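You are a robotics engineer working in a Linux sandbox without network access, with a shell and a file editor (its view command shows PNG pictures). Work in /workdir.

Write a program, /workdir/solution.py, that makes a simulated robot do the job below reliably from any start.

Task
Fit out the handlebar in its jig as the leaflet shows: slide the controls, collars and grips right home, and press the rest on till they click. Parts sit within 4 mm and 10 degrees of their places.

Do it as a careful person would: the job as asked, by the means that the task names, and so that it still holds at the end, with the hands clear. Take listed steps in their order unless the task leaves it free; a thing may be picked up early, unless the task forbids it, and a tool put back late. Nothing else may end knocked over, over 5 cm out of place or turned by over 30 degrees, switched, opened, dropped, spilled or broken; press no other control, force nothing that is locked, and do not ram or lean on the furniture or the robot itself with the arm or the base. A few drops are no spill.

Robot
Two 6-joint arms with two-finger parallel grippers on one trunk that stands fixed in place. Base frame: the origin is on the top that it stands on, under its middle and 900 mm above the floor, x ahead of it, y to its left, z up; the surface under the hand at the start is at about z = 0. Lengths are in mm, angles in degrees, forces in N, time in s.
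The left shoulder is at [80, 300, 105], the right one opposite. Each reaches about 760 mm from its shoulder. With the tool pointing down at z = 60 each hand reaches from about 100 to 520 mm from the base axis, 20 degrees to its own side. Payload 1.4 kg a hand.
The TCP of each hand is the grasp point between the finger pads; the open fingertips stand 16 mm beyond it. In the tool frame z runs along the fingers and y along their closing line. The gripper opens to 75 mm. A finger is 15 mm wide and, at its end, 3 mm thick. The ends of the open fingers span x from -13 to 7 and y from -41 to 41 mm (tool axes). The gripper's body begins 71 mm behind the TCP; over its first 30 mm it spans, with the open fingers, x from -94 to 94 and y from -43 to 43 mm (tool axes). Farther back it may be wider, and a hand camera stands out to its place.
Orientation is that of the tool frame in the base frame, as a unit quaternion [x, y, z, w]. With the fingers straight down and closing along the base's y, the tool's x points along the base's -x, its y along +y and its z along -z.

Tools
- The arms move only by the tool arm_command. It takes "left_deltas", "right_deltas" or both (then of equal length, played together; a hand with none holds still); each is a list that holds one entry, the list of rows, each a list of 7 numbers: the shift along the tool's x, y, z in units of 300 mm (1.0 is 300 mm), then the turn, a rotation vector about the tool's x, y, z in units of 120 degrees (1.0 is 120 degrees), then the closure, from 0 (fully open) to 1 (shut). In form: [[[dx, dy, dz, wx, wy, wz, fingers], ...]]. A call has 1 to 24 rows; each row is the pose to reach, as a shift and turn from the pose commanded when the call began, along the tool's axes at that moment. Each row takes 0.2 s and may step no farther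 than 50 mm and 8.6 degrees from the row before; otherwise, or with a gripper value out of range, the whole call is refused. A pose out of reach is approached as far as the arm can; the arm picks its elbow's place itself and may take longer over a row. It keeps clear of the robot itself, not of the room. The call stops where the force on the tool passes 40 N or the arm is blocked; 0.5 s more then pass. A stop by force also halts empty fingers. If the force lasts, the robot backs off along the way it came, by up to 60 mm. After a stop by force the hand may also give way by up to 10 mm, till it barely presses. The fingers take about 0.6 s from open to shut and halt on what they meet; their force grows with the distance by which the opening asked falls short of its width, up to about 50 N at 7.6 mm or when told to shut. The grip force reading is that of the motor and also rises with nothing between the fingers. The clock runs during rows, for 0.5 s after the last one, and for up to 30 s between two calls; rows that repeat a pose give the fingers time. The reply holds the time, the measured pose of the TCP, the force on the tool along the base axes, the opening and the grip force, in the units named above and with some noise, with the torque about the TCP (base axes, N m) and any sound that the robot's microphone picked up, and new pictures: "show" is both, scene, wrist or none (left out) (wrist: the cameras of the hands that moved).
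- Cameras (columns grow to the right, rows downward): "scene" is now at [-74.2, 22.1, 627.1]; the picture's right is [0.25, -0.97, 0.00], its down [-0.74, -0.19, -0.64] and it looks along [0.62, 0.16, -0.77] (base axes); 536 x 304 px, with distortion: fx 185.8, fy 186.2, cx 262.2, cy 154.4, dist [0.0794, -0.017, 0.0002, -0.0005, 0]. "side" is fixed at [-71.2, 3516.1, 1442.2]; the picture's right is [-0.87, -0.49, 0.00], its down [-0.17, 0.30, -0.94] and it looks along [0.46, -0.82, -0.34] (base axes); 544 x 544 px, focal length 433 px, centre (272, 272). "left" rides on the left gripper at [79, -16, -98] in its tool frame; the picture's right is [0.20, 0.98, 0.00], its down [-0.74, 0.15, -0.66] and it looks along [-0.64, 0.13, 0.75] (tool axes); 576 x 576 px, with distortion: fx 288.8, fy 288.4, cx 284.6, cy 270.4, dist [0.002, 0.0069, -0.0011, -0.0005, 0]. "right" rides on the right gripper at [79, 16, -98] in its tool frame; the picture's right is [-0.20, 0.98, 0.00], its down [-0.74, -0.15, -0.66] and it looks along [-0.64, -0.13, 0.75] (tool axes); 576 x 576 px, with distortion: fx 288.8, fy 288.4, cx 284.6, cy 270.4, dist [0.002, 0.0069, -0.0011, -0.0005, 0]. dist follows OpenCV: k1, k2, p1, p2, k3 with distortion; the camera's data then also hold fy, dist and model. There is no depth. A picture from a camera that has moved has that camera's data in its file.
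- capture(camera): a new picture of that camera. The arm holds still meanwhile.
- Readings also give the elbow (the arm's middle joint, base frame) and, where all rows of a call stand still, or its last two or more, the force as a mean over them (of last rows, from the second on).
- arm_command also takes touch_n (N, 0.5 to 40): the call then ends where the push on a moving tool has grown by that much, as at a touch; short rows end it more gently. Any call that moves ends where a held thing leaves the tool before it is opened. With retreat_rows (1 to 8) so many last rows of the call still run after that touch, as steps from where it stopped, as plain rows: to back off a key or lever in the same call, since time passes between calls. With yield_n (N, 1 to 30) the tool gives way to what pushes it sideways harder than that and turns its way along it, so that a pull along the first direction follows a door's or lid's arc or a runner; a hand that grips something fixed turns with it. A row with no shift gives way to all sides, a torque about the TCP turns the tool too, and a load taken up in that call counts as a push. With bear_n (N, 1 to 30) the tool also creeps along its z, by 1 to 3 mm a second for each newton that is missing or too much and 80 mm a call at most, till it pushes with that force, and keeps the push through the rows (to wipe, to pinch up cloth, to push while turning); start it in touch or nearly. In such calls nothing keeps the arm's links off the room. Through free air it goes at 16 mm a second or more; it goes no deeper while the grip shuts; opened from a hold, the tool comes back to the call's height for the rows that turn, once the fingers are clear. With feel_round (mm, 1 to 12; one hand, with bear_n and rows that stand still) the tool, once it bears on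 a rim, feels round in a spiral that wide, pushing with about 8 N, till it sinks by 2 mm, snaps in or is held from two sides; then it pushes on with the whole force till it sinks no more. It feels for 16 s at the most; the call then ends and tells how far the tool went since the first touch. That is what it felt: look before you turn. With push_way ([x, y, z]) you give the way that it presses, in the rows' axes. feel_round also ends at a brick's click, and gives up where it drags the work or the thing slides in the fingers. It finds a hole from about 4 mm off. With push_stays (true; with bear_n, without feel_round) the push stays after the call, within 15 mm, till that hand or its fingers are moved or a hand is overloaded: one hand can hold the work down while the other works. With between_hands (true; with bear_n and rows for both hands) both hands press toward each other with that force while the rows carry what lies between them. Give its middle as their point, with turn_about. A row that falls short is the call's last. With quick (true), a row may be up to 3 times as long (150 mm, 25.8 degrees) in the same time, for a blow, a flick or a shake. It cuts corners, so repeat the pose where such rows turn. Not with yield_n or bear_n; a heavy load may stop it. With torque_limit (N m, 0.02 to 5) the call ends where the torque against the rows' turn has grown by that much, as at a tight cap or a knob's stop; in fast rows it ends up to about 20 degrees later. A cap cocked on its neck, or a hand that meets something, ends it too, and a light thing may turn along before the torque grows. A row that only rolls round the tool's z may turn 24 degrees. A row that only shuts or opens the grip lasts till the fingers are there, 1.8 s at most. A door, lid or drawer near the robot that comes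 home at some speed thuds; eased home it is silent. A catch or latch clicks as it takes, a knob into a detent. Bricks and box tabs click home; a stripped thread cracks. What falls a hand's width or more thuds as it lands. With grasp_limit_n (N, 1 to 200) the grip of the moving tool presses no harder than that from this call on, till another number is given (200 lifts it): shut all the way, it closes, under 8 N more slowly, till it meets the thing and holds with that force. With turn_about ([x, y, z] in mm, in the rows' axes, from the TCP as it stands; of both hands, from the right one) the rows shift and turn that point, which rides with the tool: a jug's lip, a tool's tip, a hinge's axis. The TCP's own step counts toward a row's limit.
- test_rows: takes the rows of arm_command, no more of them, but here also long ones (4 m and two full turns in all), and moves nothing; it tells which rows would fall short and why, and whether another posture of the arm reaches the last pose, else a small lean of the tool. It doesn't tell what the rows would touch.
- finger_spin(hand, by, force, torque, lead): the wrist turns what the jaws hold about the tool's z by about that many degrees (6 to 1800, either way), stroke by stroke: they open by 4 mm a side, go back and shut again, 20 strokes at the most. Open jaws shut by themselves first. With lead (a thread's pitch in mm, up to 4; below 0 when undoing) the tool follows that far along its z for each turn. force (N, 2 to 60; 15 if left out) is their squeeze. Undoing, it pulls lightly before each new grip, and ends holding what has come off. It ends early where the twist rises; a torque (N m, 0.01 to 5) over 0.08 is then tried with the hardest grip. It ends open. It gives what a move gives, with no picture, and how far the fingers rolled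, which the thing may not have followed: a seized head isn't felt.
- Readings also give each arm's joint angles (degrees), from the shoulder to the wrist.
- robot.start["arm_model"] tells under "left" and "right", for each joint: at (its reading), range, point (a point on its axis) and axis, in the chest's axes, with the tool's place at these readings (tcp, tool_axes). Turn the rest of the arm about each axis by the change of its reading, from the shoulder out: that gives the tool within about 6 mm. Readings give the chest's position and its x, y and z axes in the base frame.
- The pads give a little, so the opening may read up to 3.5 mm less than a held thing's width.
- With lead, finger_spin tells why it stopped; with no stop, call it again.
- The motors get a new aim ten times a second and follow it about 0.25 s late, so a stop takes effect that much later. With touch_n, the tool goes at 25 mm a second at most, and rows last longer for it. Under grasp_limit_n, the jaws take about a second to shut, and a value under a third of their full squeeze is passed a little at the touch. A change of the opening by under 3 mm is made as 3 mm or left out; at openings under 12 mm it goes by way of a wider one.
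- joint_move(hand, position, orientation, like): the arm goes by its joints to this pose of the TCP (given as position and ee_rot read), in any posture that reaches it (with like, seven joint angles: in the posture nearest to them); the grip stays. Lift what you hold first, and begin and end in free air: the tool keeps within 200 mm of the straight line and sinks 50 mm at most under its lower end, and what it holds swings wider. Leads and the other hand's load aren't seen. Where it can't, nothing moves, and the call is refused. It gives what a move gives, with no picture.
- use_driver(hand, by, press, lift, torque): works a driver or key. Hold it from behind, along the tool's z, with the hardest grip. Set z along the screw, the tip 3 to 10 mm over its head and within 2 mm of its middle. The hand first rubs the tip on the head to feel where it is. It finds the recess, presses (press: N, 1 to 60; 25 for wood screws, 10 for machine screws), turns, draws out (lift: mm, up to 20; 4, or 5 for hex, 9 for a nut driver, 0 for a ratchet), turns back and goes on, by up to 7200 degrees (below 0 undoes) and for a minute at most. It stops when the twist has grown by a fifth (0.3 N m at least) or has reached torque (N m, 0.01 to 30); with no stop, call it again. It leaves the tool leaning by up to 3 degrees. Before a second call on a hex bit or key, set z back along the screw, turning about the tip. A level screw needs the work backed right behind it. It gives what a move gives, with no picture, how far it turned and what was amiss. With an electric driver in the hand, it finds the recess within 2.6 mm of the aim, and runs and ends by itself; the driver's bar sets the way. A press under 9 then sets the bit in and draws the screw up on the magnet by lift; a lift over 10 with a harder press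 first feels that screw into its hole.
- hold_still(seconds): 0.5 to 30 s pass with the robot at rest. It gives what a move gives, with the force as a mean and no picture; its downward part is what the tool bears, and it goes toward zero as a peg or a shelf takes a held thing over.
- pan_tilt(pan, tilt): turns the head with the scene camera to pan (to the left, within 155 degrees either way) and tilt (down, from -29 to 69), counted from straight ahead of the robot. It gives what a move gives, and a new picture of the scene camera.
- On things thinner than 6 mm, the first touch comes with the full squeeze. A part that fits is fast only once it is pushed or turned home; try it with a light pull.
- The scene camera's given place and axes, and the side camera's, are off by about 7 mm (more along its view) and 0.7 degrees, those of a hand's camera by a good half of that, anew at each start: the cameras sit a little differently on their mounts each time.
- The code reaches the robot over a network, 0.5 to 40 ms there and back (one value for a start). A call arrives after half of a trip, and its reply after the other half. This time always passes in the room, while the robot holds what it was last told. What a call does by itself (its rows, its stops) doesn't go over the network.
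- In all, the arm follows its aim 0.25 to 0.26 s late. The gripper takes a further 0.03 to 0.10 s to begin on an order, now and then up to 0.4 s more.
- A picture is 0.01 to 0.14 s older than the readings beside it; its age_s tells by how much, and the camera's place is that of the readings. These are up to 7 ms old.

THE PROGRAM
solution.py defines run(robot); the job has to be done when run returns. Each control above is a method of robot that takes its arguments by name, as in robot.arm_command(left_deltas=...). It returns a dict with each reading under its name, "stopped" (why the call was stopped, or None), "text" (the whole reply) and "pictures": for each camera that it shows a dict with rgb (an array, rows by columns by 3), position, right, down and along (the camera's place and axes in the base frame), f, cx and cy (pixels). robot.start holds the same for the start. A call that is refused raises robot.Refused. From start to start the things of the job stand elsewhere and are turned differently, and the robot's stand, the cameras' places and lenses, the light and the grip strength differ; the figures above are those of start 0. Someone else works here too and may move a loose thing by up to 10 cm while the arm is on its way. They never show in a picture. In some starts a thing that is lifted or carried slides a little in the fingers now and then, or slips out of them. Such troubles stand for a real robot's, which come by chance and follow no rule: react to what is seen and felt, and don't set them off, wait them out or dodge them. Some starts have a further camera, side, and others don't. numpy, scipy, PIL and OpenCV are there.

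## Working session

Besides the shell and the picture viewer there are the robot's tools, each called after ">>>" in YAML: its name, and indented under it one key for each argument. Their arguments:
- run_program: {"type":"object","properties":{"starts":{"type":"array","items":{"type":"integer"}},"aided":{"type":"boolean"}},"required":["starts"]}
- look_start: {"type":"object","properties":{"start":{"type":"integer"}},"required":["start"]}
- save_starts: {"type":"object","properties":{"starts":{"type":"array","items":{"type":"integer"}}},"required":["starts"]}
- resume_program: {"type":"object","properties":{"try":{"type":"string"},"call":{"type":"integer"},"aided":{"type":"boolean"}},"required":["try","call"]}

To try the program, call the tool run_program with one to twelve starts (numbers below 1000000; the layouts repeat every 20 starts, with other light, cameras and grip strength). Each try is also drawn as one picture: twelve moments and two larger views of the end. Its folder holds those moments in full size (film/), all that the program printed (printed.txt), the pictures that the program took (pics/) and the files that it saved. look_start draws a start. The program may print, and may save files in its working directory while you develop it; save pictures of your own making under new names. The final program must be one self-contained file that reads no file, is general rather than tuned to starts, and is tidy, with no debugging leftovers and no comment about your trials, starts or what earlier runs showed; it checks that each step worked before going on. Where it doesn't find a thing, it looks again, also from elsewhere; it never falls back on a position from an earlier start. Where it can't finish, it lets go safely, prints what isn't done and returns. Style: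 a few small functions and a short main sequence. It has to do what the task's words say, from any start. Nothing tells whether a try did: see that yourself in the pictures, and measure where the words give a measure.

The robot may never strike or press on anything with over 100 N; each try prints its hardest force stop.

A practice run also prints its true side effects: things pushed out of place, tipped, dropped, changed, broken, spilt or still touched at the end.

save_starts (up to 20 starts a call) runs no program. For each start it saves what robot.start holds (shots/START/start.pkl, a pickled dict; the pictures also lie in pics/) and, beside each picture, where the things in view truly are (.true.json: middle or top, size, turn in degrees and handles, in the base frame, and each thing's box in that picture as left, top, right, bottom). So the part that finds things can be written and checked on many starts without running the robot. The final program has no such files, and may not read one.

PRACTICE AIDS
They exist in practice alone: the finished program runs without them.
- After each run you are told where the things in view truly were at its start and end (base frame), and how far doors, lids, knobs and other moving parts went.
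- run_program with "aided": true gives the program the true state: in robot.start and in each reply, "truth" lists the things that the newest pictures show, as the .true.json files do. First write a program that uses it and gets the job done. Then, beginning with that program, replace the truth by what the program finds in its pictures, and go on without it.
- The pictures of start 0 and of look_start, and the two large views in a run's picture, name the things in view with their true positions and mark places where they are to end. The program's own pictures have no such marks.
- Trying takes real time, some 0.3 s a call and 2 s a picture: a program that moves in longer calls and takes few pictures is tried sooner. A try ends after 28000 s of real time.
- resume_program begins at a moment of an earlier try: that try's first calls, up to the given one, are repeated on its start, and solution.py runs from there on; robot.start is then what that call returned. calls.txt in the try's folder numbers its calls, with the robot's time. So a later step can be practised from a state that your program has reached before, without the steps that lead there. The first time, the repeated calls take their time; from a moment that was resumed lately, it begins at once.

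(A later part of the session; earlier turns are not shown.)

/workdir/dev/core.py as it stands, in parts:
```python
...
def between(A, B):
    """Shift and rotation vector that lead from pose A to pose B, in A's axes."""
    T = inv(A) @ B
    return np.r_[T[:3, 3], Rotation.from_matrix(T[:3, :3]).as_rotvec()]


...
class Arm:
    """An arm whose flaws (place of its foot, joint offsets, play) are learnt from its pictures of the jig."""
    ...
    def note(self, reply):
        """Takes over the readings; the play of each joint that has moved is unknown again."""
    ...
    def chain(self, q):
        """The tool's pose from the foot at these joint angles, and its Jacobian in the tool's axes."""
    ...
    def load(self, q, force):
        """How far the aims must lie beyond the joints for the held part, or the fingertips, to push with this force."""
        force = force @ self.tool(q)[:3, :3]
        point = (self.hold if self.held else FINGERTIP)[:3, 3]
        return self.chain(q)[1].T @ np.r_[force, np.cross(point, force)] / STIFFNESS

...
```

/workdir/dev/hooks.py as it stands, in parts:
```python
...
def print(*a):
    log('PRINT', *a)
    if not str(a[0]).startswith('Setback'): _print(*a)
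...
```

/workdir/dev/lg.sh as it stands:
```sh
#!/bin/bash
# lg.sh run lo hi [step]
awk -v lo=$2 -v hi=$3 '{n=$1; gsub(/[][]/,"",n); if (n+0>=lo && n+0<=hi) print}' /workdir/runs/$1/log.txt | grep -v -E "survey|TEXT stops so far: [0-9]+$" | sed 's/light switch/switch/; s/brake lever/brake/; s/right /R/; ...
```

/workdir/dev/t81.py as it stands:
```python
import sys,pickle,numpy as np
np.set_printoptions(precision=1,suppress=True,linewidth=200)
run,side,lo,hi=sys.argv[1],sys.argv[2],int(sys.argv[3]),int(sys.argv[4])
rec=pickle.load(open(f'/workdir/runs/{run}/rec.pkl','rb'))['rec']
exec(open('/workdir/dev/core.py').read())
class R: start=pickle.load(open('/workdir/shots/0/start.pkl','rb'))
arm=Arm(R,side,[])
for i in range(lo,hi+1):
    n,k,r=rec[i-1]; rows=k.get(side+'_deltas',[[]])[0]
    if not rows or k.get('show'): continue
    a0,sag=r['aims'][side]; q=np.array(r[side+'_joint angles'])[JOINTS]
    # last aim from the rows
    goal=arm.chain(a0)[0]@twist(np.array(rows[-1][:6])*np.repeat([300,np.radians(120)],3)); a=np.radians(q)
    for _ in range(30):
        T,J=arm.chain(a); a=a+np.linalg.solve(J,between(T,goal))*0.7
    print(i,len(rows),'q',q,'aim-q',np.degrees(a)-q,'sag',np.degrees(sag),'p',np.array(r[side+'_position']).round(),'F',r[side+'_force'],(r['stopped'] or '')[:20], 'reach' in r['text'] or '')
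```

View /tmp/a.png

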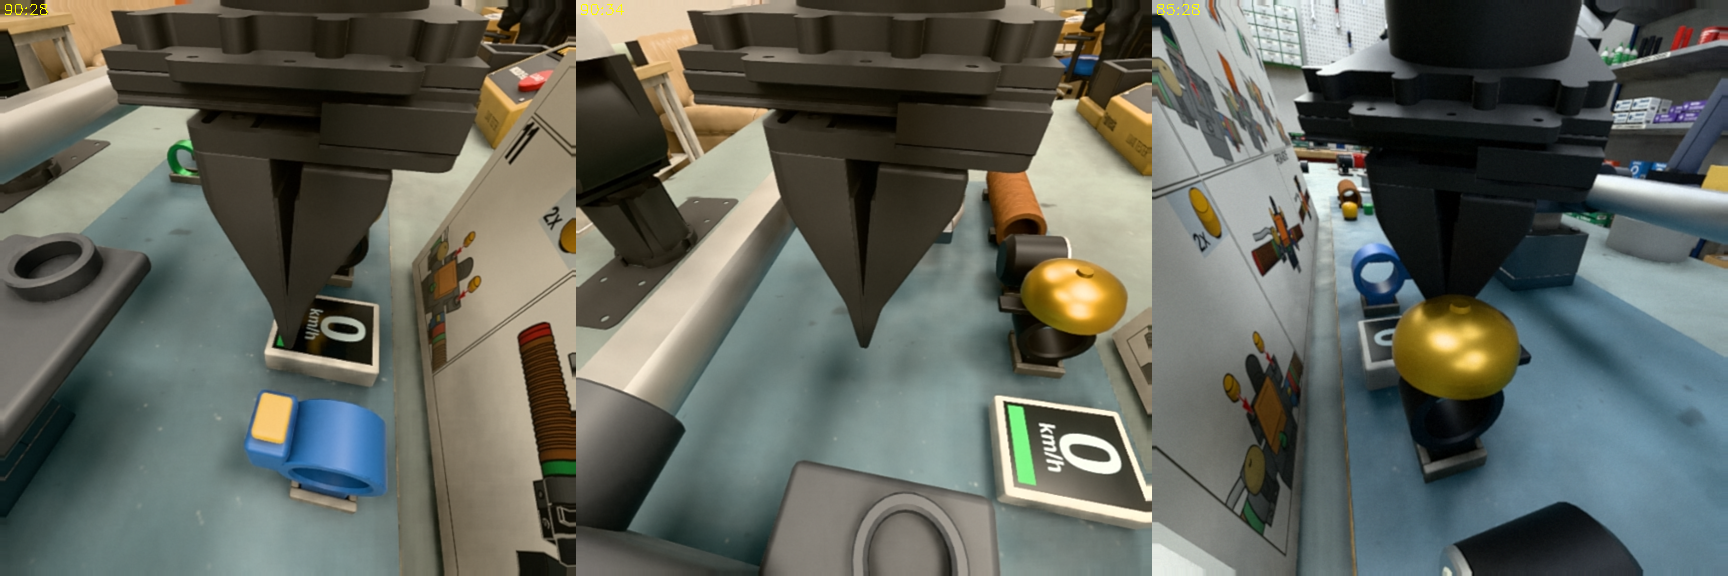

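```bash
cd /workdir; export OMP_NUM_THREADS=1 OPENBLAS_NUM_THREADS=1; python dev/t81.py 025_start103 left 129 138; W=160 dev/lg.sh 025_start105 129 138 | grep seen;  python dev/t81.py 025_start105 left 130 136; W=160 dev/lg.sh 025_start109 126 136 | grep seen; W=160 dev/lg.sh 025_start106 148 157 | grep seen;  W=160 dev/lg.sh 025_start102 132 142 | grep seen; python dev/t81.py 025_start103 left 230 246
```

```text
130 23 q [ 16.1  13.6 101.1  63.5  90.4 110. ] aim-q [ 0.8  0.7  2.2 -1.2  1.   0.9] sag [-0.6  0.3 -0.2 -0.2  0.2 -0.2] p [387. 164.  73.] F [0.3, 0.1, 1.7]  
132 8 q [ 16.7  14.1 101.1  64.   90.8 110.5] aim-q [0.8 1.1 1.3 0.5 0.9 0.7] sag [-0.3  0.3  0.1 -0.2  0.2 -0.1] p [384. 162.  70.] F [-2.2, 0.7, 0.1]  
133 10 q [ 17.2  15.6 105.8  56.5  90.5 110.8] aim-q [ 0.6  1.4  1.8 -0.5 -0.3  0.5] sag [-0.   0.3  0.1 -0.2  0.2 -0.1] p [388. 157.  43.] F [-1.0, 1.5, 4.6]  
135 6 q [ 17.2  15.5 105.8  56.7  90.4 110.5] aim-q [ 0.8 -0.7  2.5  0.5 -0.5 -0.5] sag [ 0.1  0.3  0.4 -0.2  0.2 -0.1] p [387. 157.  43.] F [2.6, 0.3, 2.0]  
137 19 q [ 17.4  15.4 106.   56.7  90.6 110.8] aim-q [0.5 0.3 1.6 0.  0.1 0. ] sag [ 0.3  0.3  0.7 -0.2  0.2 -0.1] p [386. 157.  43.] F [0.7, -0.4, 2.3]  
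[131] seen display q j65 87 rel [123.8 88.6 -93. 0.3 0.1 0.8] tcp [5.2 5.3 61.7] f [-0.4 -0.5 1.1] op 61.3 d [-1.9 -0.6 -0.9] -90 t 0
[134] seen display q 75 rel [122.8 87.6 -93.3 0.1 0.3 0.8] tcp [5.9 1.9 30.7] f [-0.8 0.4 4.7] op 61.3 d [-0.8 0.4 -0.6] -90 t 0
[136] seen display q 75 rel [122.7 87.4 -93.2 0.1 0.3 0.8] tcp [5.9 1.8 30.7] f [-0.5 2.8 5.9] op 61.3 d [-0.7 0.6 -0.7] -90 t 0
[138] seen display q 72 rel [122.9 87.4 -93.2 0.2 0.3 0.7] tcp [5.8 1.8 30.8] f [0.7 1.6 2.3] op 61.3 d [-1. 0.6 -0.7] -90 t 0
130 24 q [ 15.5  14.2 100.5  64.6  88.9 110. ] aim-q [ 0.8  0.9  2.  -1.3  0.6  0.9] sag [-0.1  0.   0.  -0.6  0.2  0.5] p [386. 163.  74.] F [-0.6, 0.4, 1.6]  
132 7 q [ 15.7  14.8 100.5  64.9  88.7 109.9] aim-q [ 1.2  1.   1.3  0.5 -0.6 -0.4] sag [ 0.2  0.   0.3 -0.6  0.2  0.5] p [384. 162.  70.] F [-1.9, 0.5, 0.3]  
133 10 q [ 16.1  16.3 105.1  58.1  88.7 110. ] aim-q [ 1.1  1.3  1.9 -1.2 -0.1 -0.4] sag [ 0.5  0.   0.3 -0.5  0.2  0.5] p [386. 159.  43.] F [-0.9, 0.0, 3.8]  
135 6 q [ 16.1  16.3 105.1  58.1  88.6 110. ] aim-q [ 1.4  1.2  2.3 -1.1 -0.7 -0.3] sag [ 0.6  0.   0.6 -0.5  0.2  0.5] p [385. 159.  43.] F [-0.3, 1.9, 4.6]  
[128] seen display q j47 j57 88 rel [128. 86.8 -91.3 0.1 0.2 0.8] tcp [3. 1.3 64.6] f [-3.2 1.7 -1.2] op 62.1 d [-6. 1.2 -2.6] -90 t 0
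[131] seen display q 79 rel [126.2 87.2 -91.2 -0.5 0.4 1. ] tcp [7.6 -1.4 32.9] f [-0.4 0.5 2.7] op 62.1 d [-4.2 0.7 -2.7] -90 t 0
[133] seen display q 77 rel [127. 88.9 -91. -0.5 0.5 1.3] tcp [7.4 -2. 32.6] f [0. -0.2 4.7] op 62.0 d [-5.1 -0.9 -2.8] -90 t 0
[135] seen display q 80 rel [126.5 89.4 -90.9 -0.4 0.4 1.3] tcp [7.1 -2. 32.5] f [-0.6 0.9 1.4] op 62.0 d [-4.5 -1.4 -2.9] -90 t 0
[150] seen display q j74 92 rel [123.4 87.5 -92.5 0.1 0.2 -0.1] tcp [3.8 2.6 60.5] f [-3.4 1.4 -1.7] op 62.0 d [-1.4 0.5 -1.4] -90 t 0
[153] seen display q 71 rel [121.4 87.5 -92.8 0. 0.3 0.1] tcp [7. -1.3 31.8] f [-0.8 -0.1 2.3] op 62.0 d [0.5 0.5 -1. ] -90 t 0
[155] seen display q 74 rel [120.7 87.8 -92.6 0.1 0.1 0.4] tcp [6.2 -1.7 30.8] f [0.6 1.3 4. ] op 62.0 d [1.3 0.2 -1.3] -90 t 1
[157] seen display q 51 rel [118.4 91.3 -92.3 0.4 -0.4 4.5] tcp [6.7 -3.7 30.2] f [-0.8 0.6 1.6] op 62.0 d [1.7 -3.2 2.4] -90 t 10
[134] seen display q j51 j55 96 rel [125.8 87.5 -92.1 0. 0.2 0.7] tcp [-3.4 3.4 63.6] f [-2.6 2.1 -1.5] op 61.5 d [-3.9 0.5 -1.8] -90 t 0
[137] seen display q j58 j60 75 rel [123.7 87.9 -93.8 -0.2 0.2 0.8] tcp [2.5 -1.9 34.7] f [0.4 1.1 1.4] op 61.5 d [-1.7 0.1 -0. ] -90 t 0
[139] seen display q 77 rel [124.7 89.8 -93.4 -0.3 0.2 1.2] tcp [-0.4 -1. 31.6] f [3. -1. 0.3] op 61.5 d [-2.8 -1.8 -0.5] -90 t 0
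[141] seen display q 73 rel [124.4 89.4 -93.5 -0.2 0.3 1.2] tcp [0.8 -0.7 29.5] f [-0.2 -0.4 1. ] op 61.5 d [-2.4 -1.4 -0.4] -90 t 0
230 6 q [-18.9 -23.7 109.8  77.   77.2 -37.5] aim-q [ 0.8  0.3 -1.2  0.3 -0.2  0.1] sag [-0.1  0.3 -0.2 -0.5  0.1 -0. ] p [244. 352. 182.] F [-0.5, -0.4, -1.8]  
231 19 q [ 23.    4.3 106.9  62.   79.9  25.8] aim-q [ 0.4  5.2  3.2 -5.9  2.1  0.1] sag [ 0.2  0.3 -0.2 -0.5  0.1 -0. ] p [297. 147.  98.] F [1.0, 7.6, 22.8]  
234 3 q [ 22.7   4.  106.7  62.4  79.5  25.7] aim-q [ 0.1  0.1 -0.  -0.1  0.2  0.1] sag [ 0.2  0.3 -0.2 -0.5  0.1 -0. ] p [297. 147. 101.] F [0.6, -0.1, 1.8]  
235 10 q [22.3  3.6 98.6 70.9 79.4 24.6] aim-q [-0.4 -0.9 -1.3  0.9 -0.7 -0.3] sag [ 0.2  0.3 -0.2 -0.5  0.1 -0. ] p [298. 150. 138.] F [-0.4, 0.0, -2.2]  
236 9 q [ 22.3   5.1 106.2  63.   79.8  25.2] aim-q [ 1.   4.4  3.9 -6.6  2.2  1.2] sag [ 0.1  0.3 -0.2 -0.2  0.1 -0. ] p [298. 150.  98.] F [0.7, 8.5, 23.4]  
239 3 q [ 22.1   4.8 105.9  63.4  79.4  25. ] aim-q [ 0.1  0.1  0.1 -0.1  0.1 -0. ] sag [ 0.1  0.3 -0.2 -0.2  0.1 -0. ] p [298. 151. 100.] F [0.3, 1.1, 2.9]  
240 10 q [21.8  4.7 97.5 72.4 79.3 24.4] aim-q [-0.5 -1.2 -1.   0.7 -0.6 -0.8] sag [ 0.1  0.3 -0.2 -0.2  0.1 -0. ] p [298. 153. 138.] F [-0.6, -0.9, -1.7]  
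241 9 q [ 22.6   8.1 109.4  58.2  81.6  25.6] aim-q [ 0.6  1.2  0.7 -1.8  0.4  0.8] sag [-0.   0.1 -0.2 -0.2  0.1 -0. ] p [302. 152.  68.] F [0.0, 0.8, 2.2]  
243 5 q [ 22.6   8.1 109.4  58.1  81.5  25.6] aim-q [ 0.8  0.8  1.  -2.  -1.3  0.8] sag [ 0.1  0.1 -0.2 -0.5  0.1 -0. ] p [302. 152.  68.] F [0.4, 4.4, 4.1]  
244 10 q [ 22.1   8.5 112.7  54.3  81.   25.3] aim-q [ 1.5  2.8  2.8 -5.8 -1.1  1.2] sag [ 0.3  0.1 -0.2 -0.8 -0.2 -0. ] p [301. 154.  53.] F [3.0, 8.6, 18.8]  
```

```bash
cd /workdir; export OMP_NUM_THREADS=1 OPENBLAS_NUM_THREADS=1; cat > dev/t95.py <<'E'
# the read pose against the chain of the joint readings
import sys,pickle,glob,re,numpy as np
np.set_printoptions(precision=2,suppress=True,linewidth=200)
exec(open('/workdir/dev/core.py').read())
for s in (0,4,7):
  class R: start=pickle.load(open(f'/workdir/shots/{s}/start.pkl','rb'))
  for side in ('left','right'):
    arm=Arm(R,side,[]); rec=pickle.load(open(f'/workdir/runs/025_start{100+s}/rec.pkl','rb'))['rec']; E=[];Q=[]
    for n,k,r in rec:
        arm.note(r); E.append(between(arm.foot@arm.chain(arm.q)[0],arm.read)); Q.append(np.degrees(arm.q))
    E=np.array(E); E[:,3:]=np.degrees(E[:,3:]); print(s,side,'mean',E.mean(0),'sd',E.std(0),'max',abs(E).max(0))
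print(R.start['arm_model']['left'])
E
python dev/t95.py
```

```text
0 left mean [-0.03  0.07 -0.02  0.   -0.    0.  ] sd [0.2  0.22 0.2  0.07 0.06 0.06] max [0.64 0.87 0.61 0.24 0.18 0.18]
0 right mean [-0.15 -0.13 -0.09 -0.   -0.01 -0.  ] sd [0.23 0.23 0.2  0.06 0.06 0.06] max [0.84 0.82 0.71 0.19 0.18 0.2 ]
4 left mean [-0.06 -0.09 -0.12  0.    0.   -0.01] sd [0.2  0.19 0.18 0.06 0.06 0.06] max [0.59 0.64 0.74 0.17 0.18 0.17]
4 right mean [ 0.09 -0.02 -0.05 -0.01 -0.   -0.01] sd [0.22 0.2  0.21 0.06 0.06 0.06] max [0.68 0.68 0.69 0.17 0.16 0.19]
7 left mean [-0.1  -0.08  0.   -0.    0.01 -0.01] sd [0.21 0.2  0.19 0.06 0.06 0.06] max [0.66 0.72 0.55 0.24 0.2  0.17]
7 right mean [ 0.05 -0.11 -0.03 -0.    0.01  0.  ] sd [0.25 0.21 0.2  0.06 0.06 0.06] max [0.84 0.75 0.74 0.18 0.19 0.2 ]
{'at': [0.68, 4.38, 0.01, 99.61, 76.36, 89.23, 0.96], 'range': [[-148.0, 173.0], [-88.0, 118.0], [0.0, 0.0], [2.0, 175.0], [-88.0, 88.0], [2.0, 178.0], [-118.0, 118.0]], 'point': [[60.0, 300.0, -40.9], [80.0, 299.7, 0.0], [80.0, 299.7, 0.0], [100.2, 299.5, 263.3], [352.4, 296.5, 262.2], [391.4, 296.0, 188.0], [351.7, 296.0, 152.9]], 'axis': [[0.0, 0.0, -1.0], [0.0119, 0.9999, 0.0], [0.0, 0.0, 0.0], [0.0119, 0.9999, 0.0], [0.0119, 0.9999, 0.0], [0.9999, -0.0119, -0.0062], [0.0063, 0.0134, 0.9999]], 'slides': [False, False, False, False, False, False, False], 'tcp': [306.9, 294.1, 22.2], 'tool_axes': [[-1.0, -0.0048, 0.0064], [-0.0049, 0.9999, -0.0134], [-0.0063, -0.0134, -0.9999]]}
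```

```bash
cd /workdir && ls src dev | head -150 && cat mk.sh && wc -l src/* && cat src/a_geometry.py src/b_things.py
```

```text
dev:
ba.py
ba1.pkl
ba2.pkl
ba3.pkl
cam1.pkl
cam2.pkl
cams3.pkl
core.py
crop.py
dry.py
e1.py
e2.py
e3.py
e4.py
e5.py
e6.py
e7.py
ed.py
ex1.py
ex2.py
ex3.py
ex4.py
fing.pkl
fing.py
full.py
hooks.py
jl.py
jq.py
lg.sh
lib0.py
m0.png
m1.png
model0.py
model1.py
montage.py
mv.py
mv0.py
o.png
o2.png
rp.py
s0_left.png
s0_right.png
s0_scene.png
s10_left.png
s10_right.png
s10_scene.png
s11_left.png
s11_right.png
s11_scene.png
s12_left.png
s12_right.png
s12_scene.png
s13_left.png
s13_right.png
s13_scene.png
s14_left.png
s14_right.png
s14_scene.png
s15_left.png
s15_right.png
s15_scene.png
s16_left.png
s16_right.png
s16_scene.png
s17_left.png
s17_right.png
s17_scene.png
s18_left.png
s18_right.png
s18_scene.png
s19_left.png
s19_right.png
s19_scene.png
s1_left.png
s1_right.png
s1_scene.png
s2_left.png
s2_right.png
s2_scene.png
s3_left.png
s3_right.png
s3_scene.png
s4_left.png
s4_right.png
s4_scene.png
s5_left.png
s5_right.png
s5_scene.png
s6_left.png
s6_right.png
s6_scene.png
s7_left.png
s7_right.png
s7_scene.png
s8_left.png
s8_right.png
s8_scene.png
s9_left.png
s9_right.png
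s9_scene.png
scene.py
sim.py
smoke.py
src_v1
src_v2
src_v3
src_v4
src_v5
src_v6
src_v7
src_v8
sv
sv.py
t1.py
t10.py
t11.py
t12.py
t13.py
t14.py
t15.py
t16.py
t17.py
t18.py
t19.py
t2.py
t20.py
t21.py
t22.py
t23.py
t24.py
t25.py
t26.py
t27.py
t28.py
t29.py
t3.py
t30.py
t31.py
t32.py
t33.py
t34.py
t35.py
t36.py
t37.py
t38.py
t39.py
t4.py
t40.py
t41.py
#!/bin/bash
cd /workdir; cat src/[a-g]_*.py > dev/core.py
if [ -n "$1" ]; then cat dev/core.py dev/hooks.py dev/$1.py > solution.py; else cat src/*.py > solution.py; fi
python -m py_compile solution.py
  178 src/a_geometry.py
  194 src/b_things.py
  111 src/c_picture.py
  252 src/d_arm.py
  134 src/e_looking.py
  377 src/f_job.py
   93 src/g_main.py
 1339 total
"""Fits out the handlebar in the leaflet's order.

The world frame is the jig's: origin in the middle of the bar, y along it to the left, z up. Poses are
4 x 4 matrices, lengths are in mm. Things are found by colour in the hand cameras' pictures and then
measured by fitting their outlines; the jig serves as the target that corrects the arms' readings.
"""
from contextlib import suppress

import cv2
import numpy as np
from scipy.spatial import cKDTree
from scipy.spatial.transform import Rotation

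inv, norm = np.linalg.inv, np.linalg.norm
UP = np.array([0.0, 0.0, 1.0])
RANDOM = np.random.default_rng(0)


# ---------------------------------------------------------------- poses

def pose(p=(0, 0, 0), R=np.eye(3)):
    T = np.eye(4)
    T[:3, :3], T[:3, 3] = R, p
    return T


def twist(v):
    """The pose of a shift and a rotation vector."""
    return pose(v[:3], cv2.Rodrigues(np.array(v[3:], float))[0])


def between(A, B):
    """Shift and rotation vector that lead from pose A to pose B, in A's axes."""
    T = inv(A) @ B
    return np.r_[T[:3, 3], Rotation.from_matrix(T[:3, :3]).as_rotvec()]


def turn(axis, degrees):
    return twist(np.r_[0, 0, 0, np.eye(3)["xyz".index(axis)] * np.radians(degrees)])


def heading(T):
    return np.degrees(np.arctan2(T[1, 0], T[0, 0]))


def shifted(T, by):
    return pose(by) @ T


def carry(T, points):
    return np.asarray(points) @ T[:3, :3].T + T[:3, 3]


def unit(v):
    return v / (norm(v, axis=-1, keepdims=True) + 1e-12)


def doubt(mm, degrees):
    """Covariance of a pose from the spreads of its shift and its turn."""
    return np.diag(np.r_[np.ones(3) * mm, np.ones(3) * np.radians(degrees)] ** 2)


def pointing(yaw, lean, roll=0):
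    """Fingers down with the camera toward the robot, then leant to the camera's side and turned."""
    return turn("z", yaw) @ turn("x", roll) @ turn("y", 180 - lean)


# ---------------------------------------------------------------- shapes

def loft(outlines, at=(0, 0, 0), axis="z"):
    """A solid through stacked outlines: its quads, its edges and the two quads that meet at each edge."""
    P = np.roll(np.array(outlines, float), "zxy".index(axis), axis=2) + at
    Q = np.roll(P, -1, axis=1)
    quads = np.stack([P[:-1], Q[:-1], Q[1:], P[1:]], 2)
    n = np.arange(quads[..., 0, 0].size).reshape(quads.shape[:2])
    edges = np.r_[np.stack([P[1:-1], Q[1:-1]], 2), np.stack([P[:-1], P[1:]], 2)]
    sides = np.r_[np.stack([n[:-1], n[1:]], 2), np.stack([np.roll(n, 1, 1), n], 2)]
    return quads.reshape(-1, 4, 3), edges.reshape(-1, 2, 3), sides.reshape(-1, 2)


def lathe(profile, at=(0, 0, 0), axis="z", start=0.0, n=28):
    """A round solid from (radius, height) pairs; a start angle leaves a flat on it."""
    a = np.linspace(start, 2 * np.pi - start, n, endpoint=start > 0)
    return loft([np.c_[r * np.cos(a), r * np.sin(a), np.full(n, h)] for r, h in profile], at, axis)


def oblong(profile, at=(0, 0, 0)):
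    """A solid from (half length, half width, height) triples."""
    return loft([[(a, b, h), (-a, b, h), (-a, -b, h), (a, -b, h)] for a, b, h in profile], at)


def box(x0, x1, half, z0, z1, y=0):
    a = (x1 - x0) / 2
    return oblong([(0, 0, z0), (a, half, z0), (a, half, z1), (0, 0, z1)], (x0 + a, y, 0))


def rounded_box(x0, x1, half, z0, z1, r):
    bend = np.radians([0, 30, 60, 90])
    a = np.concatenate([bend + k * np.pi / 2 for k in range(4)])
    corners = np.repeat([(1, 1), (-1, 1), (-1, -1), (1, -1)], 4, axis=0) * ((x1 - x0) / 2 - r, half - r)
    levels = [(0, 0, z0)] + [(1, r * np.sin(b), z0 + r - r * np.cos(b)) for b in bend]
    levels += [(1, r * np.cos(b), z1 - r + r * np.sin(b)) for b in bend] + [(0, 0, z1)]
    return loft([np.c_[k * corners + s * np.c_[np.cos(a), np.sin(a)], np.full(16, h)] for k, s, h in levels],
                ((x0 + x1) / 2, 0, 0))


def tube(outer, inner, half, flat=np.inf):
    """A tube along y, whose bore may have a flat at its top."""
    a = np.arange(28) * np.pi / 14
    skin, bore = (np.c_[np.minimum(r * np.cos(a), top), r * np.sin(a)] for r, top in ((outer, np.inf), (inner, flat)))
    stations = (bore, -half), (skin, -half), (skin, half), (bore, half), (bore, -half), (skin, -half)
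    return loft([np.c_[outline, np.full(28, y)] for outline, y in stations], axis="y")


def dome(r, z0, z1, top):
    return [(0, z0), (r, z0)] + [(r * np.cos(a), z1 + (top - z1) * np.sin(a)) for a in np.linspace(0, np.pi / 2, 7)]


def rod(path, r):
    """A round rod along level points (x, y, z) that run in y."""
    a = np.arange(12) * np.pi / 6
    stations = [(path[0], 0)] + [(p, r) for p in path] + [(path[-1], 0)]
    return loft([np.c_[z + s * np.cos(a), x + s * np.sin(a), np.full(12, y)] for (x, y, z), s in stations], axis="y")


def dotted(quads):
    """Points about 3 mm apart all over the quads."""
    def dots(a, b, c, d):
        s, t = (np.linspace(0, 1, 2 + int(max(norm(u), norm(v)) / 3)) for u, v in ((b - a, c - d), (d - a, c - b)))
        s, t = s[:, None, None], t[:, None]
        return ((a + s * (b - a)) * (1 - t) + (d + s * (c - d)) * t).reshape(-1, 3)
    points = np.concatenate([dots(*quad) for quad in quads])
    return points[np.unique(np.round(points / 2.5), axis=0, return_index=True)[1]]


class Shape:
    """Solids that form one rigid thing."""

    def __init__(self, *solids):
        starts = np.cumsum([0] + [len(solid[0]) for solid in solids])
        self.quads = np.concatenate([solid[0] for solid in solids])
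        self.edges = np.concatenate([solid[1] for solid in solids])
        self.sides = np.concatenate([solid[2] + start for solid, start in zip(solids, starts)])
        self.normals = unit(np.cross(self.quads[:, 2] - self.quads[:, 0], self.quads[:, 3] - self.quads[:, 1]))
        self.real = (norm(self.normals[self.sides], axis=2) > 0.5).all(1)
        self.real &= norm(self.edges[:, 0] - self.edges[:, 1], axis=1) > 1e-6
        self.sharp = self.normals[self.sides].prod(1).sum(1) < 0.8
        self.skin, self.skins = dotted(self.quads), [dotted(solid[0]) for solid in solids]

    def facing(self, eye):
        return ((eye - self.quads[:, 0]) * self.normals).sum(1) > 1e-6

    def outline(self, eye, step):
        """Points on the rims and sharp edges that face the eye, step radians apart, with their directions."""
        front = self.facing(eye)[self.sides]
        shown = self.real & ((front[:, 0] != front[:, 1]) | (self.sharp & front.all(1)))
        a, b = self.edges[shown, 0], self.edges[shown, 1]
        length = np.cumsum(np.r_[0, norm(unit(a - eye) - unit(b - eye), axis=1)])
        t = np.interp(np.arange(step / 2, length[-1], step), length, np.arange(len(length)))
        a, b, t = a[t.astype(int)], b[t.astype(int)], t[:, None] % 1
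        near = t * norm(a - eye, axis=1, keepdims=True) / norm(b - eye, axis=1, keepdims=True)
        return a + near / (1 - t + near) * (b - a), unit(b - a)


def hidden(points, blockers):
    """Which points lie behind one of the blockers (shape, pose), all in the camera's axes."""
    out, rays = np.zeros(len(points), bool), unit(points)
    for shape, T in blockers:
        front = shape.facing(inv(T)[:3, 3])
        quads, normals = carry(T, shape.quads[front]), shape.normals[front] @ T[:3, :3].T
        middle = unit(quads.sum((0, 1)))
        cone = (unit(quads) @ middle).min(initial=1)
        near = np.flatnonzero(~out & ((rays @ middle >= cone) | (cone < 0.1)))
        behind = points[near] @ normals.T < (normals * quads[:, 0]).sum(1) - 0.15
        for k in range(4):
            behind &= points[near] @ np.cross(quads[:, k], quads[:, (k + 1) % 4]).T <= 0
        out[near] = behind.any(1)
    return out


# ---------------------------------------------------------------- the hand, the jig and the parts

def finger(side):
    sections = [(-69, 0, 0, 3, 0), (-69, -94, 6.3, 3, 27), (-58, -90, 6.3, 3, 26), (-45, -60.3, 6.3, 3.1, 19),
                (-10.3, -28.6, 6.3, 0.8, 6.7), (16, -5.4, 6.7, -0.1, 2.6), (16, 0, 0, 1, 0)]
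    return Shape(loft([[(x1, side * (gap + thick), z), (x0, side * (gap + thick), z), (x0, side * gap, z),
                        (x1, side * gap, z)][::side] for z, x0, x1, gap, thick in sections]))


FINGERS = {side: finger(side) for side in (1, -1)}
PALM = Shape(box(-94, 8, 50, -101, -62), lathe([(0, -210), (38, -210), (38, -101), (0, -101)], (-44, 0, 0)))
CAMERA = Shape(box(-13, 13, 13, -24, 2))
FINGERTIP, FINGER_CORNER, WRIST = pose((0.6, 0, 16)), pose((6, 0, 16)), np.array([-44, 0, -166])


def fingers(opening):
    return [(shape, pose((0, side * opening / 2, 0))) for side, shape in FINGERS.items()]


def hand(opening):
    return fingers(opening) + [(PALM, np.eye(4))]


MAT = -82.0          # height of the mat under the bar
TABLE = -94.0        # height of the table that the mat's board and the robot stand on
AHEAD = 178.0        # foot of the leaflet, which leans back by 1 in 5
LEAFLET = -250, 170  # its right and its left edge
TUBE_END = 208.0     # end of the bar's tube, out of which a tapered plug stands
BAR_END = 210.0
RIM = 5.2            # height of the rims round the sockets

JIG = Shape(
    rounded_box(-51.5, 42, 34, -19.3, 12, 2),
    rounded_box(42, 82, 54, -9.5, -4.5, 1.5),
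    lathe([(0, -TUBE_END), (11, -TUBE_END), (11, TUBE_END), (0, TUBE_END)], axis="y", start=np.arccos(8.5 / 11)),
    lathe([(0, -BAR_END), (8.1, -BAR_END), (9.3, -TUBE_END)], axis="y"),
    lathe([(9.3, TUBE_END), (8.1, BAR_END), (0, BAR_END)], axis="y"),
    lathe([(0, -56), (15, -56), (15, -34)], axis="y"),
    lathe([(15, 34), (15, 56), (0, 56)], axis="y"),
    oblong([(28.1, 23.1, 12), (28.1, 23.1, 16.3), (25.9, 20.9, 16.3), (25.9, 20.9, 12)], (6, 0, 0)),
    oblong([(10.2, 10.2, -4.5), (10.2, 10.2, 0.3), (7.8, 7.8, 0.3), (7.8, 7.8, -4.5)], (67, 0, 0)),
    lathe([(9.7, 12), (9.7, 16.3), (7.8, 16.3), (7.8, 12)], (-40, 0, 0)),
    *[lathe([(9.7, -4.5), (9.7, -0.6), (7.7, -0.6), (7.7, -4.5)], (66.8, y, 0)) for y in (42, -42)],
    *[box(-0.3, 12.3, 1.1, 11, 12.2, y) for y in (-6, -2, 2, 6)])

BACKDROP = Shape(box(-33, 33, 33, MAT, -19),             # the jig's post and the leaflet
                 loft([[(x + 3, LEAFLET[1], z), (x, LEAFLET[1], z), (x, LEAFLET[0], z), (x + 3, LEAFLET[0], z)]
                       for x, z in ((AHEAD - 4, MAT), (AHEAD + 46, MAT + 250))]))

BAR_DOTS = np.array([(0, side * y, 8.5) for side in (1, -1) for y in range(65, 205, 27)])
JIG_COLOURS = [(BAR_DOTS, (1.05, 1.05, 1.1)),
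               (np.r_[BAR_DOTS[::2] + (24, 0, 0), BAR_DOTS[1::2] - (24, 0, 8)], (0.53, 0.67, 0.75)),
               (np.array([(x, y, 12) for x in (-45, -20, 5, 30) for y in (-28, 28)]), (0.56, 0.59, 0.64))]


def rubber(width):
    """A grip that the fingers have squashed to this width."""
    quads, edges, sides = tube(16.3, 12.6, 50)
    scale = (np.clip(width / 32.4, 0.7, 1), 1, 1)
    return Shape((quads * scale, edges * scale, sides))


RING, FOOT = tube(15.7, 12.1, 8.8, flat=9.7), box(-7.6, 7.6, 7.6, -25.6, -14.5)
SWITCH = Shape(RING, FOOT, box(-24.1, -12.9, 8.4, -3.1, 13.6), box(-24, -13.9, 5.7, 13.6, 18.5))
BELL = Shape(lathe(dome(18.6, 18.8, 23.7, 34.5)), RING, FOOT, box(-26.8, -10, 3.9, 11.8, 14.6))
THROTTLE = Shape(RING, FOOT, box(-35.3, -14.5, 8.6, -8.3, -3.8))
BRAKE = Shape(rod([(37.3, 4.6, 1.6), (45.2, 31.4, 1.6), (40.1, 71.2, 1.6), (42.1, 104, 1.6)], 4.6),
              RING, box(14.5, 41.9, 7.5, -5.1, 4.6), FOOT)
COLLAR = Shape(tube(15.7, 11.9, 4.8))
GRIP = rubber(32.4)
CAP = Shape(lathe([(0, 0), (12.7, 0), (12.7, -7), (15.9, -7), (15.9, 5), (14, 7), (0, 7)], axis="y"))
DISPLAY = Shape(box(-19.9, -13.7, 15.3, 13, 13.8), box(-24.7, 24.7, 19.9, 0, 13.7), box(-21.7, 21.7, 16.8, 13, 13.75))
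COVER = Shape(oblong([(29, 24.2, 16.1), (29, 24.2, 0), (31.9, 26.9, 0), (31.9, 26.9, 16.5), (23, 18.1, 16.5),
                      (23, 18.1, 16.1), (29, 24.2, 16.1), (29, 24.2, 0)]))
KEY = Shape(lathe([(0, 0), (6.95, 0), (6.95, 13.35), (5.4, 14), (0, 14)]))
LAMP = Shape(lathe([(0, -16), (11.2, -16), (15.8, -12), (15.8, 14.9), (13.2, 16), (0, 16)], axis="x"),
             box(-6.8, 6.8, 6.8, -23, -14))
SIGNAL = Shape(lathe(dome(10.1, 6.1, 16, 22.7)), lathe([(0, 0.5), (5.6, 0.5), (5.6, 6.1)]))


class Part:
    """A part with the colours of its first solids, its place, its height over the mat, and the holds that it allows."""

    def __init__(self, name, shape, colours, home, height, holds):
        self.name, self.shape, self.colours, self.home, self.holds = name, shape, colours, home, holds
        self.lying = pose((0, 0, MAT + height))
        self.on_bar = norm(home[[0, 2], 3]) < 1
        self.way = np.array([0, -np.sign(home[1, 3]), 0]) if self.on_bar else -UP
        self.entry = TUBE_END - abs(home[1, 3]) - shape.skin[:, 1].min() if self.on_bar else RIM
        along = self.way @ home[:3, :3]
        self.nose = along * (shape.skin @ along).max()
        self.soft, self.round, self.clicks = shape is GRIP, shape in (KEY, SIGNAL), shape is CAP or not self.on_bar
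        self.cradled, self.spins = shape not in (DISPLAY, COVER, KEY), np.array([1, 1, 0.01 if self.round else 1])
        self.slack, self.grey = 16 if self.on_bar else 12, np.ptp(colours[0]) < 0.1
        self.pose, self.found_at, self.taken_at, self.goal = None, None, None, home
        self.due, self.caught, self.fitted = False, False, False
        self.tries, self.presses, self.heard, self.shunned = 0, 0, 0, []

    def unsure(self, mm, degrees):
        """Covariance of its pose where it rests. The brake lever's weight tips it; a round part shows no spin."""
        if self.engaged():
            return doubt(1 + 1.5 * abs(self.way), self.spins * (3, 3 + 5 * (self.shape is BRAKE), 3))
        return doubt((mm, mm, 1), self.spins * (0.7, 0.7 + 5 * (self.shape is BRAKE), degrees))

    def levelled(self):
        """Its pose with the scatter of the measurement taken out, where it is in its fitting or on the mat."""
        if self.engaged():
            return self.before_home(1 if self.clicks else self.shortfall())
        if self.pose[2, 3] > self.lying[2, 3] + 20:
            return self.pose
        return pose((*self.pose[:2, 3], 0)) @ turn("z", 0 if self.round else heading(self.pose)) @ self.lying

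    def before_home(self, distance):
        return shifted(self.home, -self.way * distance)

    def at_rest(self):
        """Its pose once it is fitted: a ring hangs in its play, and the brake lever droops."""
        height = -0.6 * (not self.clicks) if self.on_bar else 0.6
        return shifted(self.home, UP * height) @ turn("y", 10 * (self.shape is BRAKE))

    def shortfall(self):
        """How far it still has to go along its way."""
        return (self.home[:3, 3] - self.pose[:3, 3]) @ self.way

    def engaged(self):
        """Whether the bar or its socket has caught it, and it is still there."""
        if not self.caught or self.pose is None:
            return False
        return self.shortfall() < self.entry + 3 and norm(np.cross(self.pose[:3, 3] - self.home[:3, 3], self.way)) < 7

    def seated(self):
        return norm(self.pose[:3, 3] - self.home[:3, 3]) < 4

    def astray(self):
        """Whether it lies loose, away from where it was first found."""
        loose = self.pose is not None and not (self.cradled or self.caught)
        return loose and norm(self.pose[:3, 3] - self.found_at[:3, 3]) > 10

    def choices(self):
        """The ways to take it, with makeshift ones if it is astray; or to set the shut fingers on it for its click."""
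        (x, y, top), leans = self.shape.skin.max(0), (0, 15, 30, -15, 45)
        if self.astray():
            return self.holds + [hold for roll in (0, 10, -10) for end in (0, 1, -1) for hold in
                                 holds((0, end * (y - 5), 8), 2 * x, [-90, 90], leans, roll)
                                 + holds((end * (x - 5), 0, 8), 2 * y, [0], leans, roll)]
        if not (self.clicks and self.engaged()):
            return self.holds
        if self.on_bar:
            return holds((0, 5.5, -4), 31.4, [-90], [20, 14])
        return holds((0, 0, top + 5), 0, range(0, 360, 30), [6, 12, 18], by=FINGER_CORNER)


def holds(place, width, yaws, leans, roll=0, by=FINGERTIP):
    """Poses of the tool that bring its fingertips to a place in a part's frame, with the widths held, best first."""
    return [(pose(place) @ pointing(yaw, lean, roll) @ inv(by), width) for lean in leans for yaw in yaws]


def leaflet():
    """The parts in the leaflet's order."""
    def pair(name, shape, colours, y, hold):
        return [Part(f"{side} {name}", shape, colours, turn("z", yaw) @ pose((0, y, 0)), 16.6, hold)
                for side, yaw in (("right", 180), ("left", 0))]
    leans, round_about = (10, 15, 20, 25, 30, 0), range(-120, 121, 15)
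    iron, steel = (0.38, 0.4, 0.43), (0.64, 0.66, 0.7)
    return [
        Part("light switch", SWITCH, [(0.17, 0.36, 0.58)], pose((0, -65, 0)), 26,
             holds((-4.2, 0, -6), 39.8, [90], [20, 25, 30], 2)),
        Part("bell", BELL, [(0.72, 0.61, 0.3)], pose((0, 65, 0)), 26, holds((0, 0, 19), 37.2, [-90], [15])),
        Part("throttle", THROTTLE, [(0.68, 0.14, 0.09)], pose((0, -83, 0)), 26,
             holds((-10, 0, -12), 51.4, [90], [38])),
        Part("brake lever", BRAKE, [(0.8, 0.82, 0.85), iron, steel], pose((0, 83, 0)), 26,
             holds((13.1, -1, -4), 58.2, [-90], [36, 34])),
        *pair("collar", COLLAR, [(0.14, 0.48, 0.29)], 97, holds((0, 2, -3), 31.4, [-90], [30, 20, 10])),
        *pair("grip", GRIP, [(0.62, 0.39, 0.21)], 152, holds((0, 0, -7), 32.6, [-90], [20])),
        *pair("end cap", CAP, [(0.54, 0.13, 0.08)], BAR_END,
              holds((0, 4.3, -3), 31.4, [-90], [18, 13]) + holds((0, 4.3, -1.5), 31.4, [-90], [16])),
        Part("display", DISPLAY, [(0.48, 0.91, 0.63)], pose((6, 0, 12)), 0.4,
             holds((0, 0, 10.3), 49.6, [-90, 90], leans) + holds((0, 0, 10.3), 39.8, [0, 180], leans)),
        Part("cover", COVER, [(0.99, 0.62, 0.43)], pose((6, 0, 12)), 1,
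             holds((0, 0, 7), 53.8, [0, 180], leans) + holds((0, 0, 7), 63.8, [-90, 90], leans)),
        Part("key", KEY, [(0.31, 0.62, 0.45)], pose((-40, 0, 12)), 1.7,
             holds((0, 0, 10), 13.6, round_about, leans[:4])),
        Part("lamp", LAMP, [(0.16, 0.17, 0.18)], pose((67, 0, 18.5)), 24,
             holds((0, 0, -5), 32, [-90, 90], leans) + holds((0, 0, -6), 31.6, [0, 180], leans)),
        *[Part(f"{side} signal", SIGNAL, [(0.92, 0.74, 0.37)], pose((66.8, y, -4.5)), 1.2,
               holds((0, 0, 10), 19.2, round_about, leans[:5])) for side, y in (("right", -42), ("left", 42))]]


def steps(parts):
    """The parts one by one, but the end caps together: pressed against each other, they don't push the jig along."""
    caps = [part for part in parts if part.shape is CAP]
    return [caps if part in caps else [part] for part in parts if part is not caps[1]]
```

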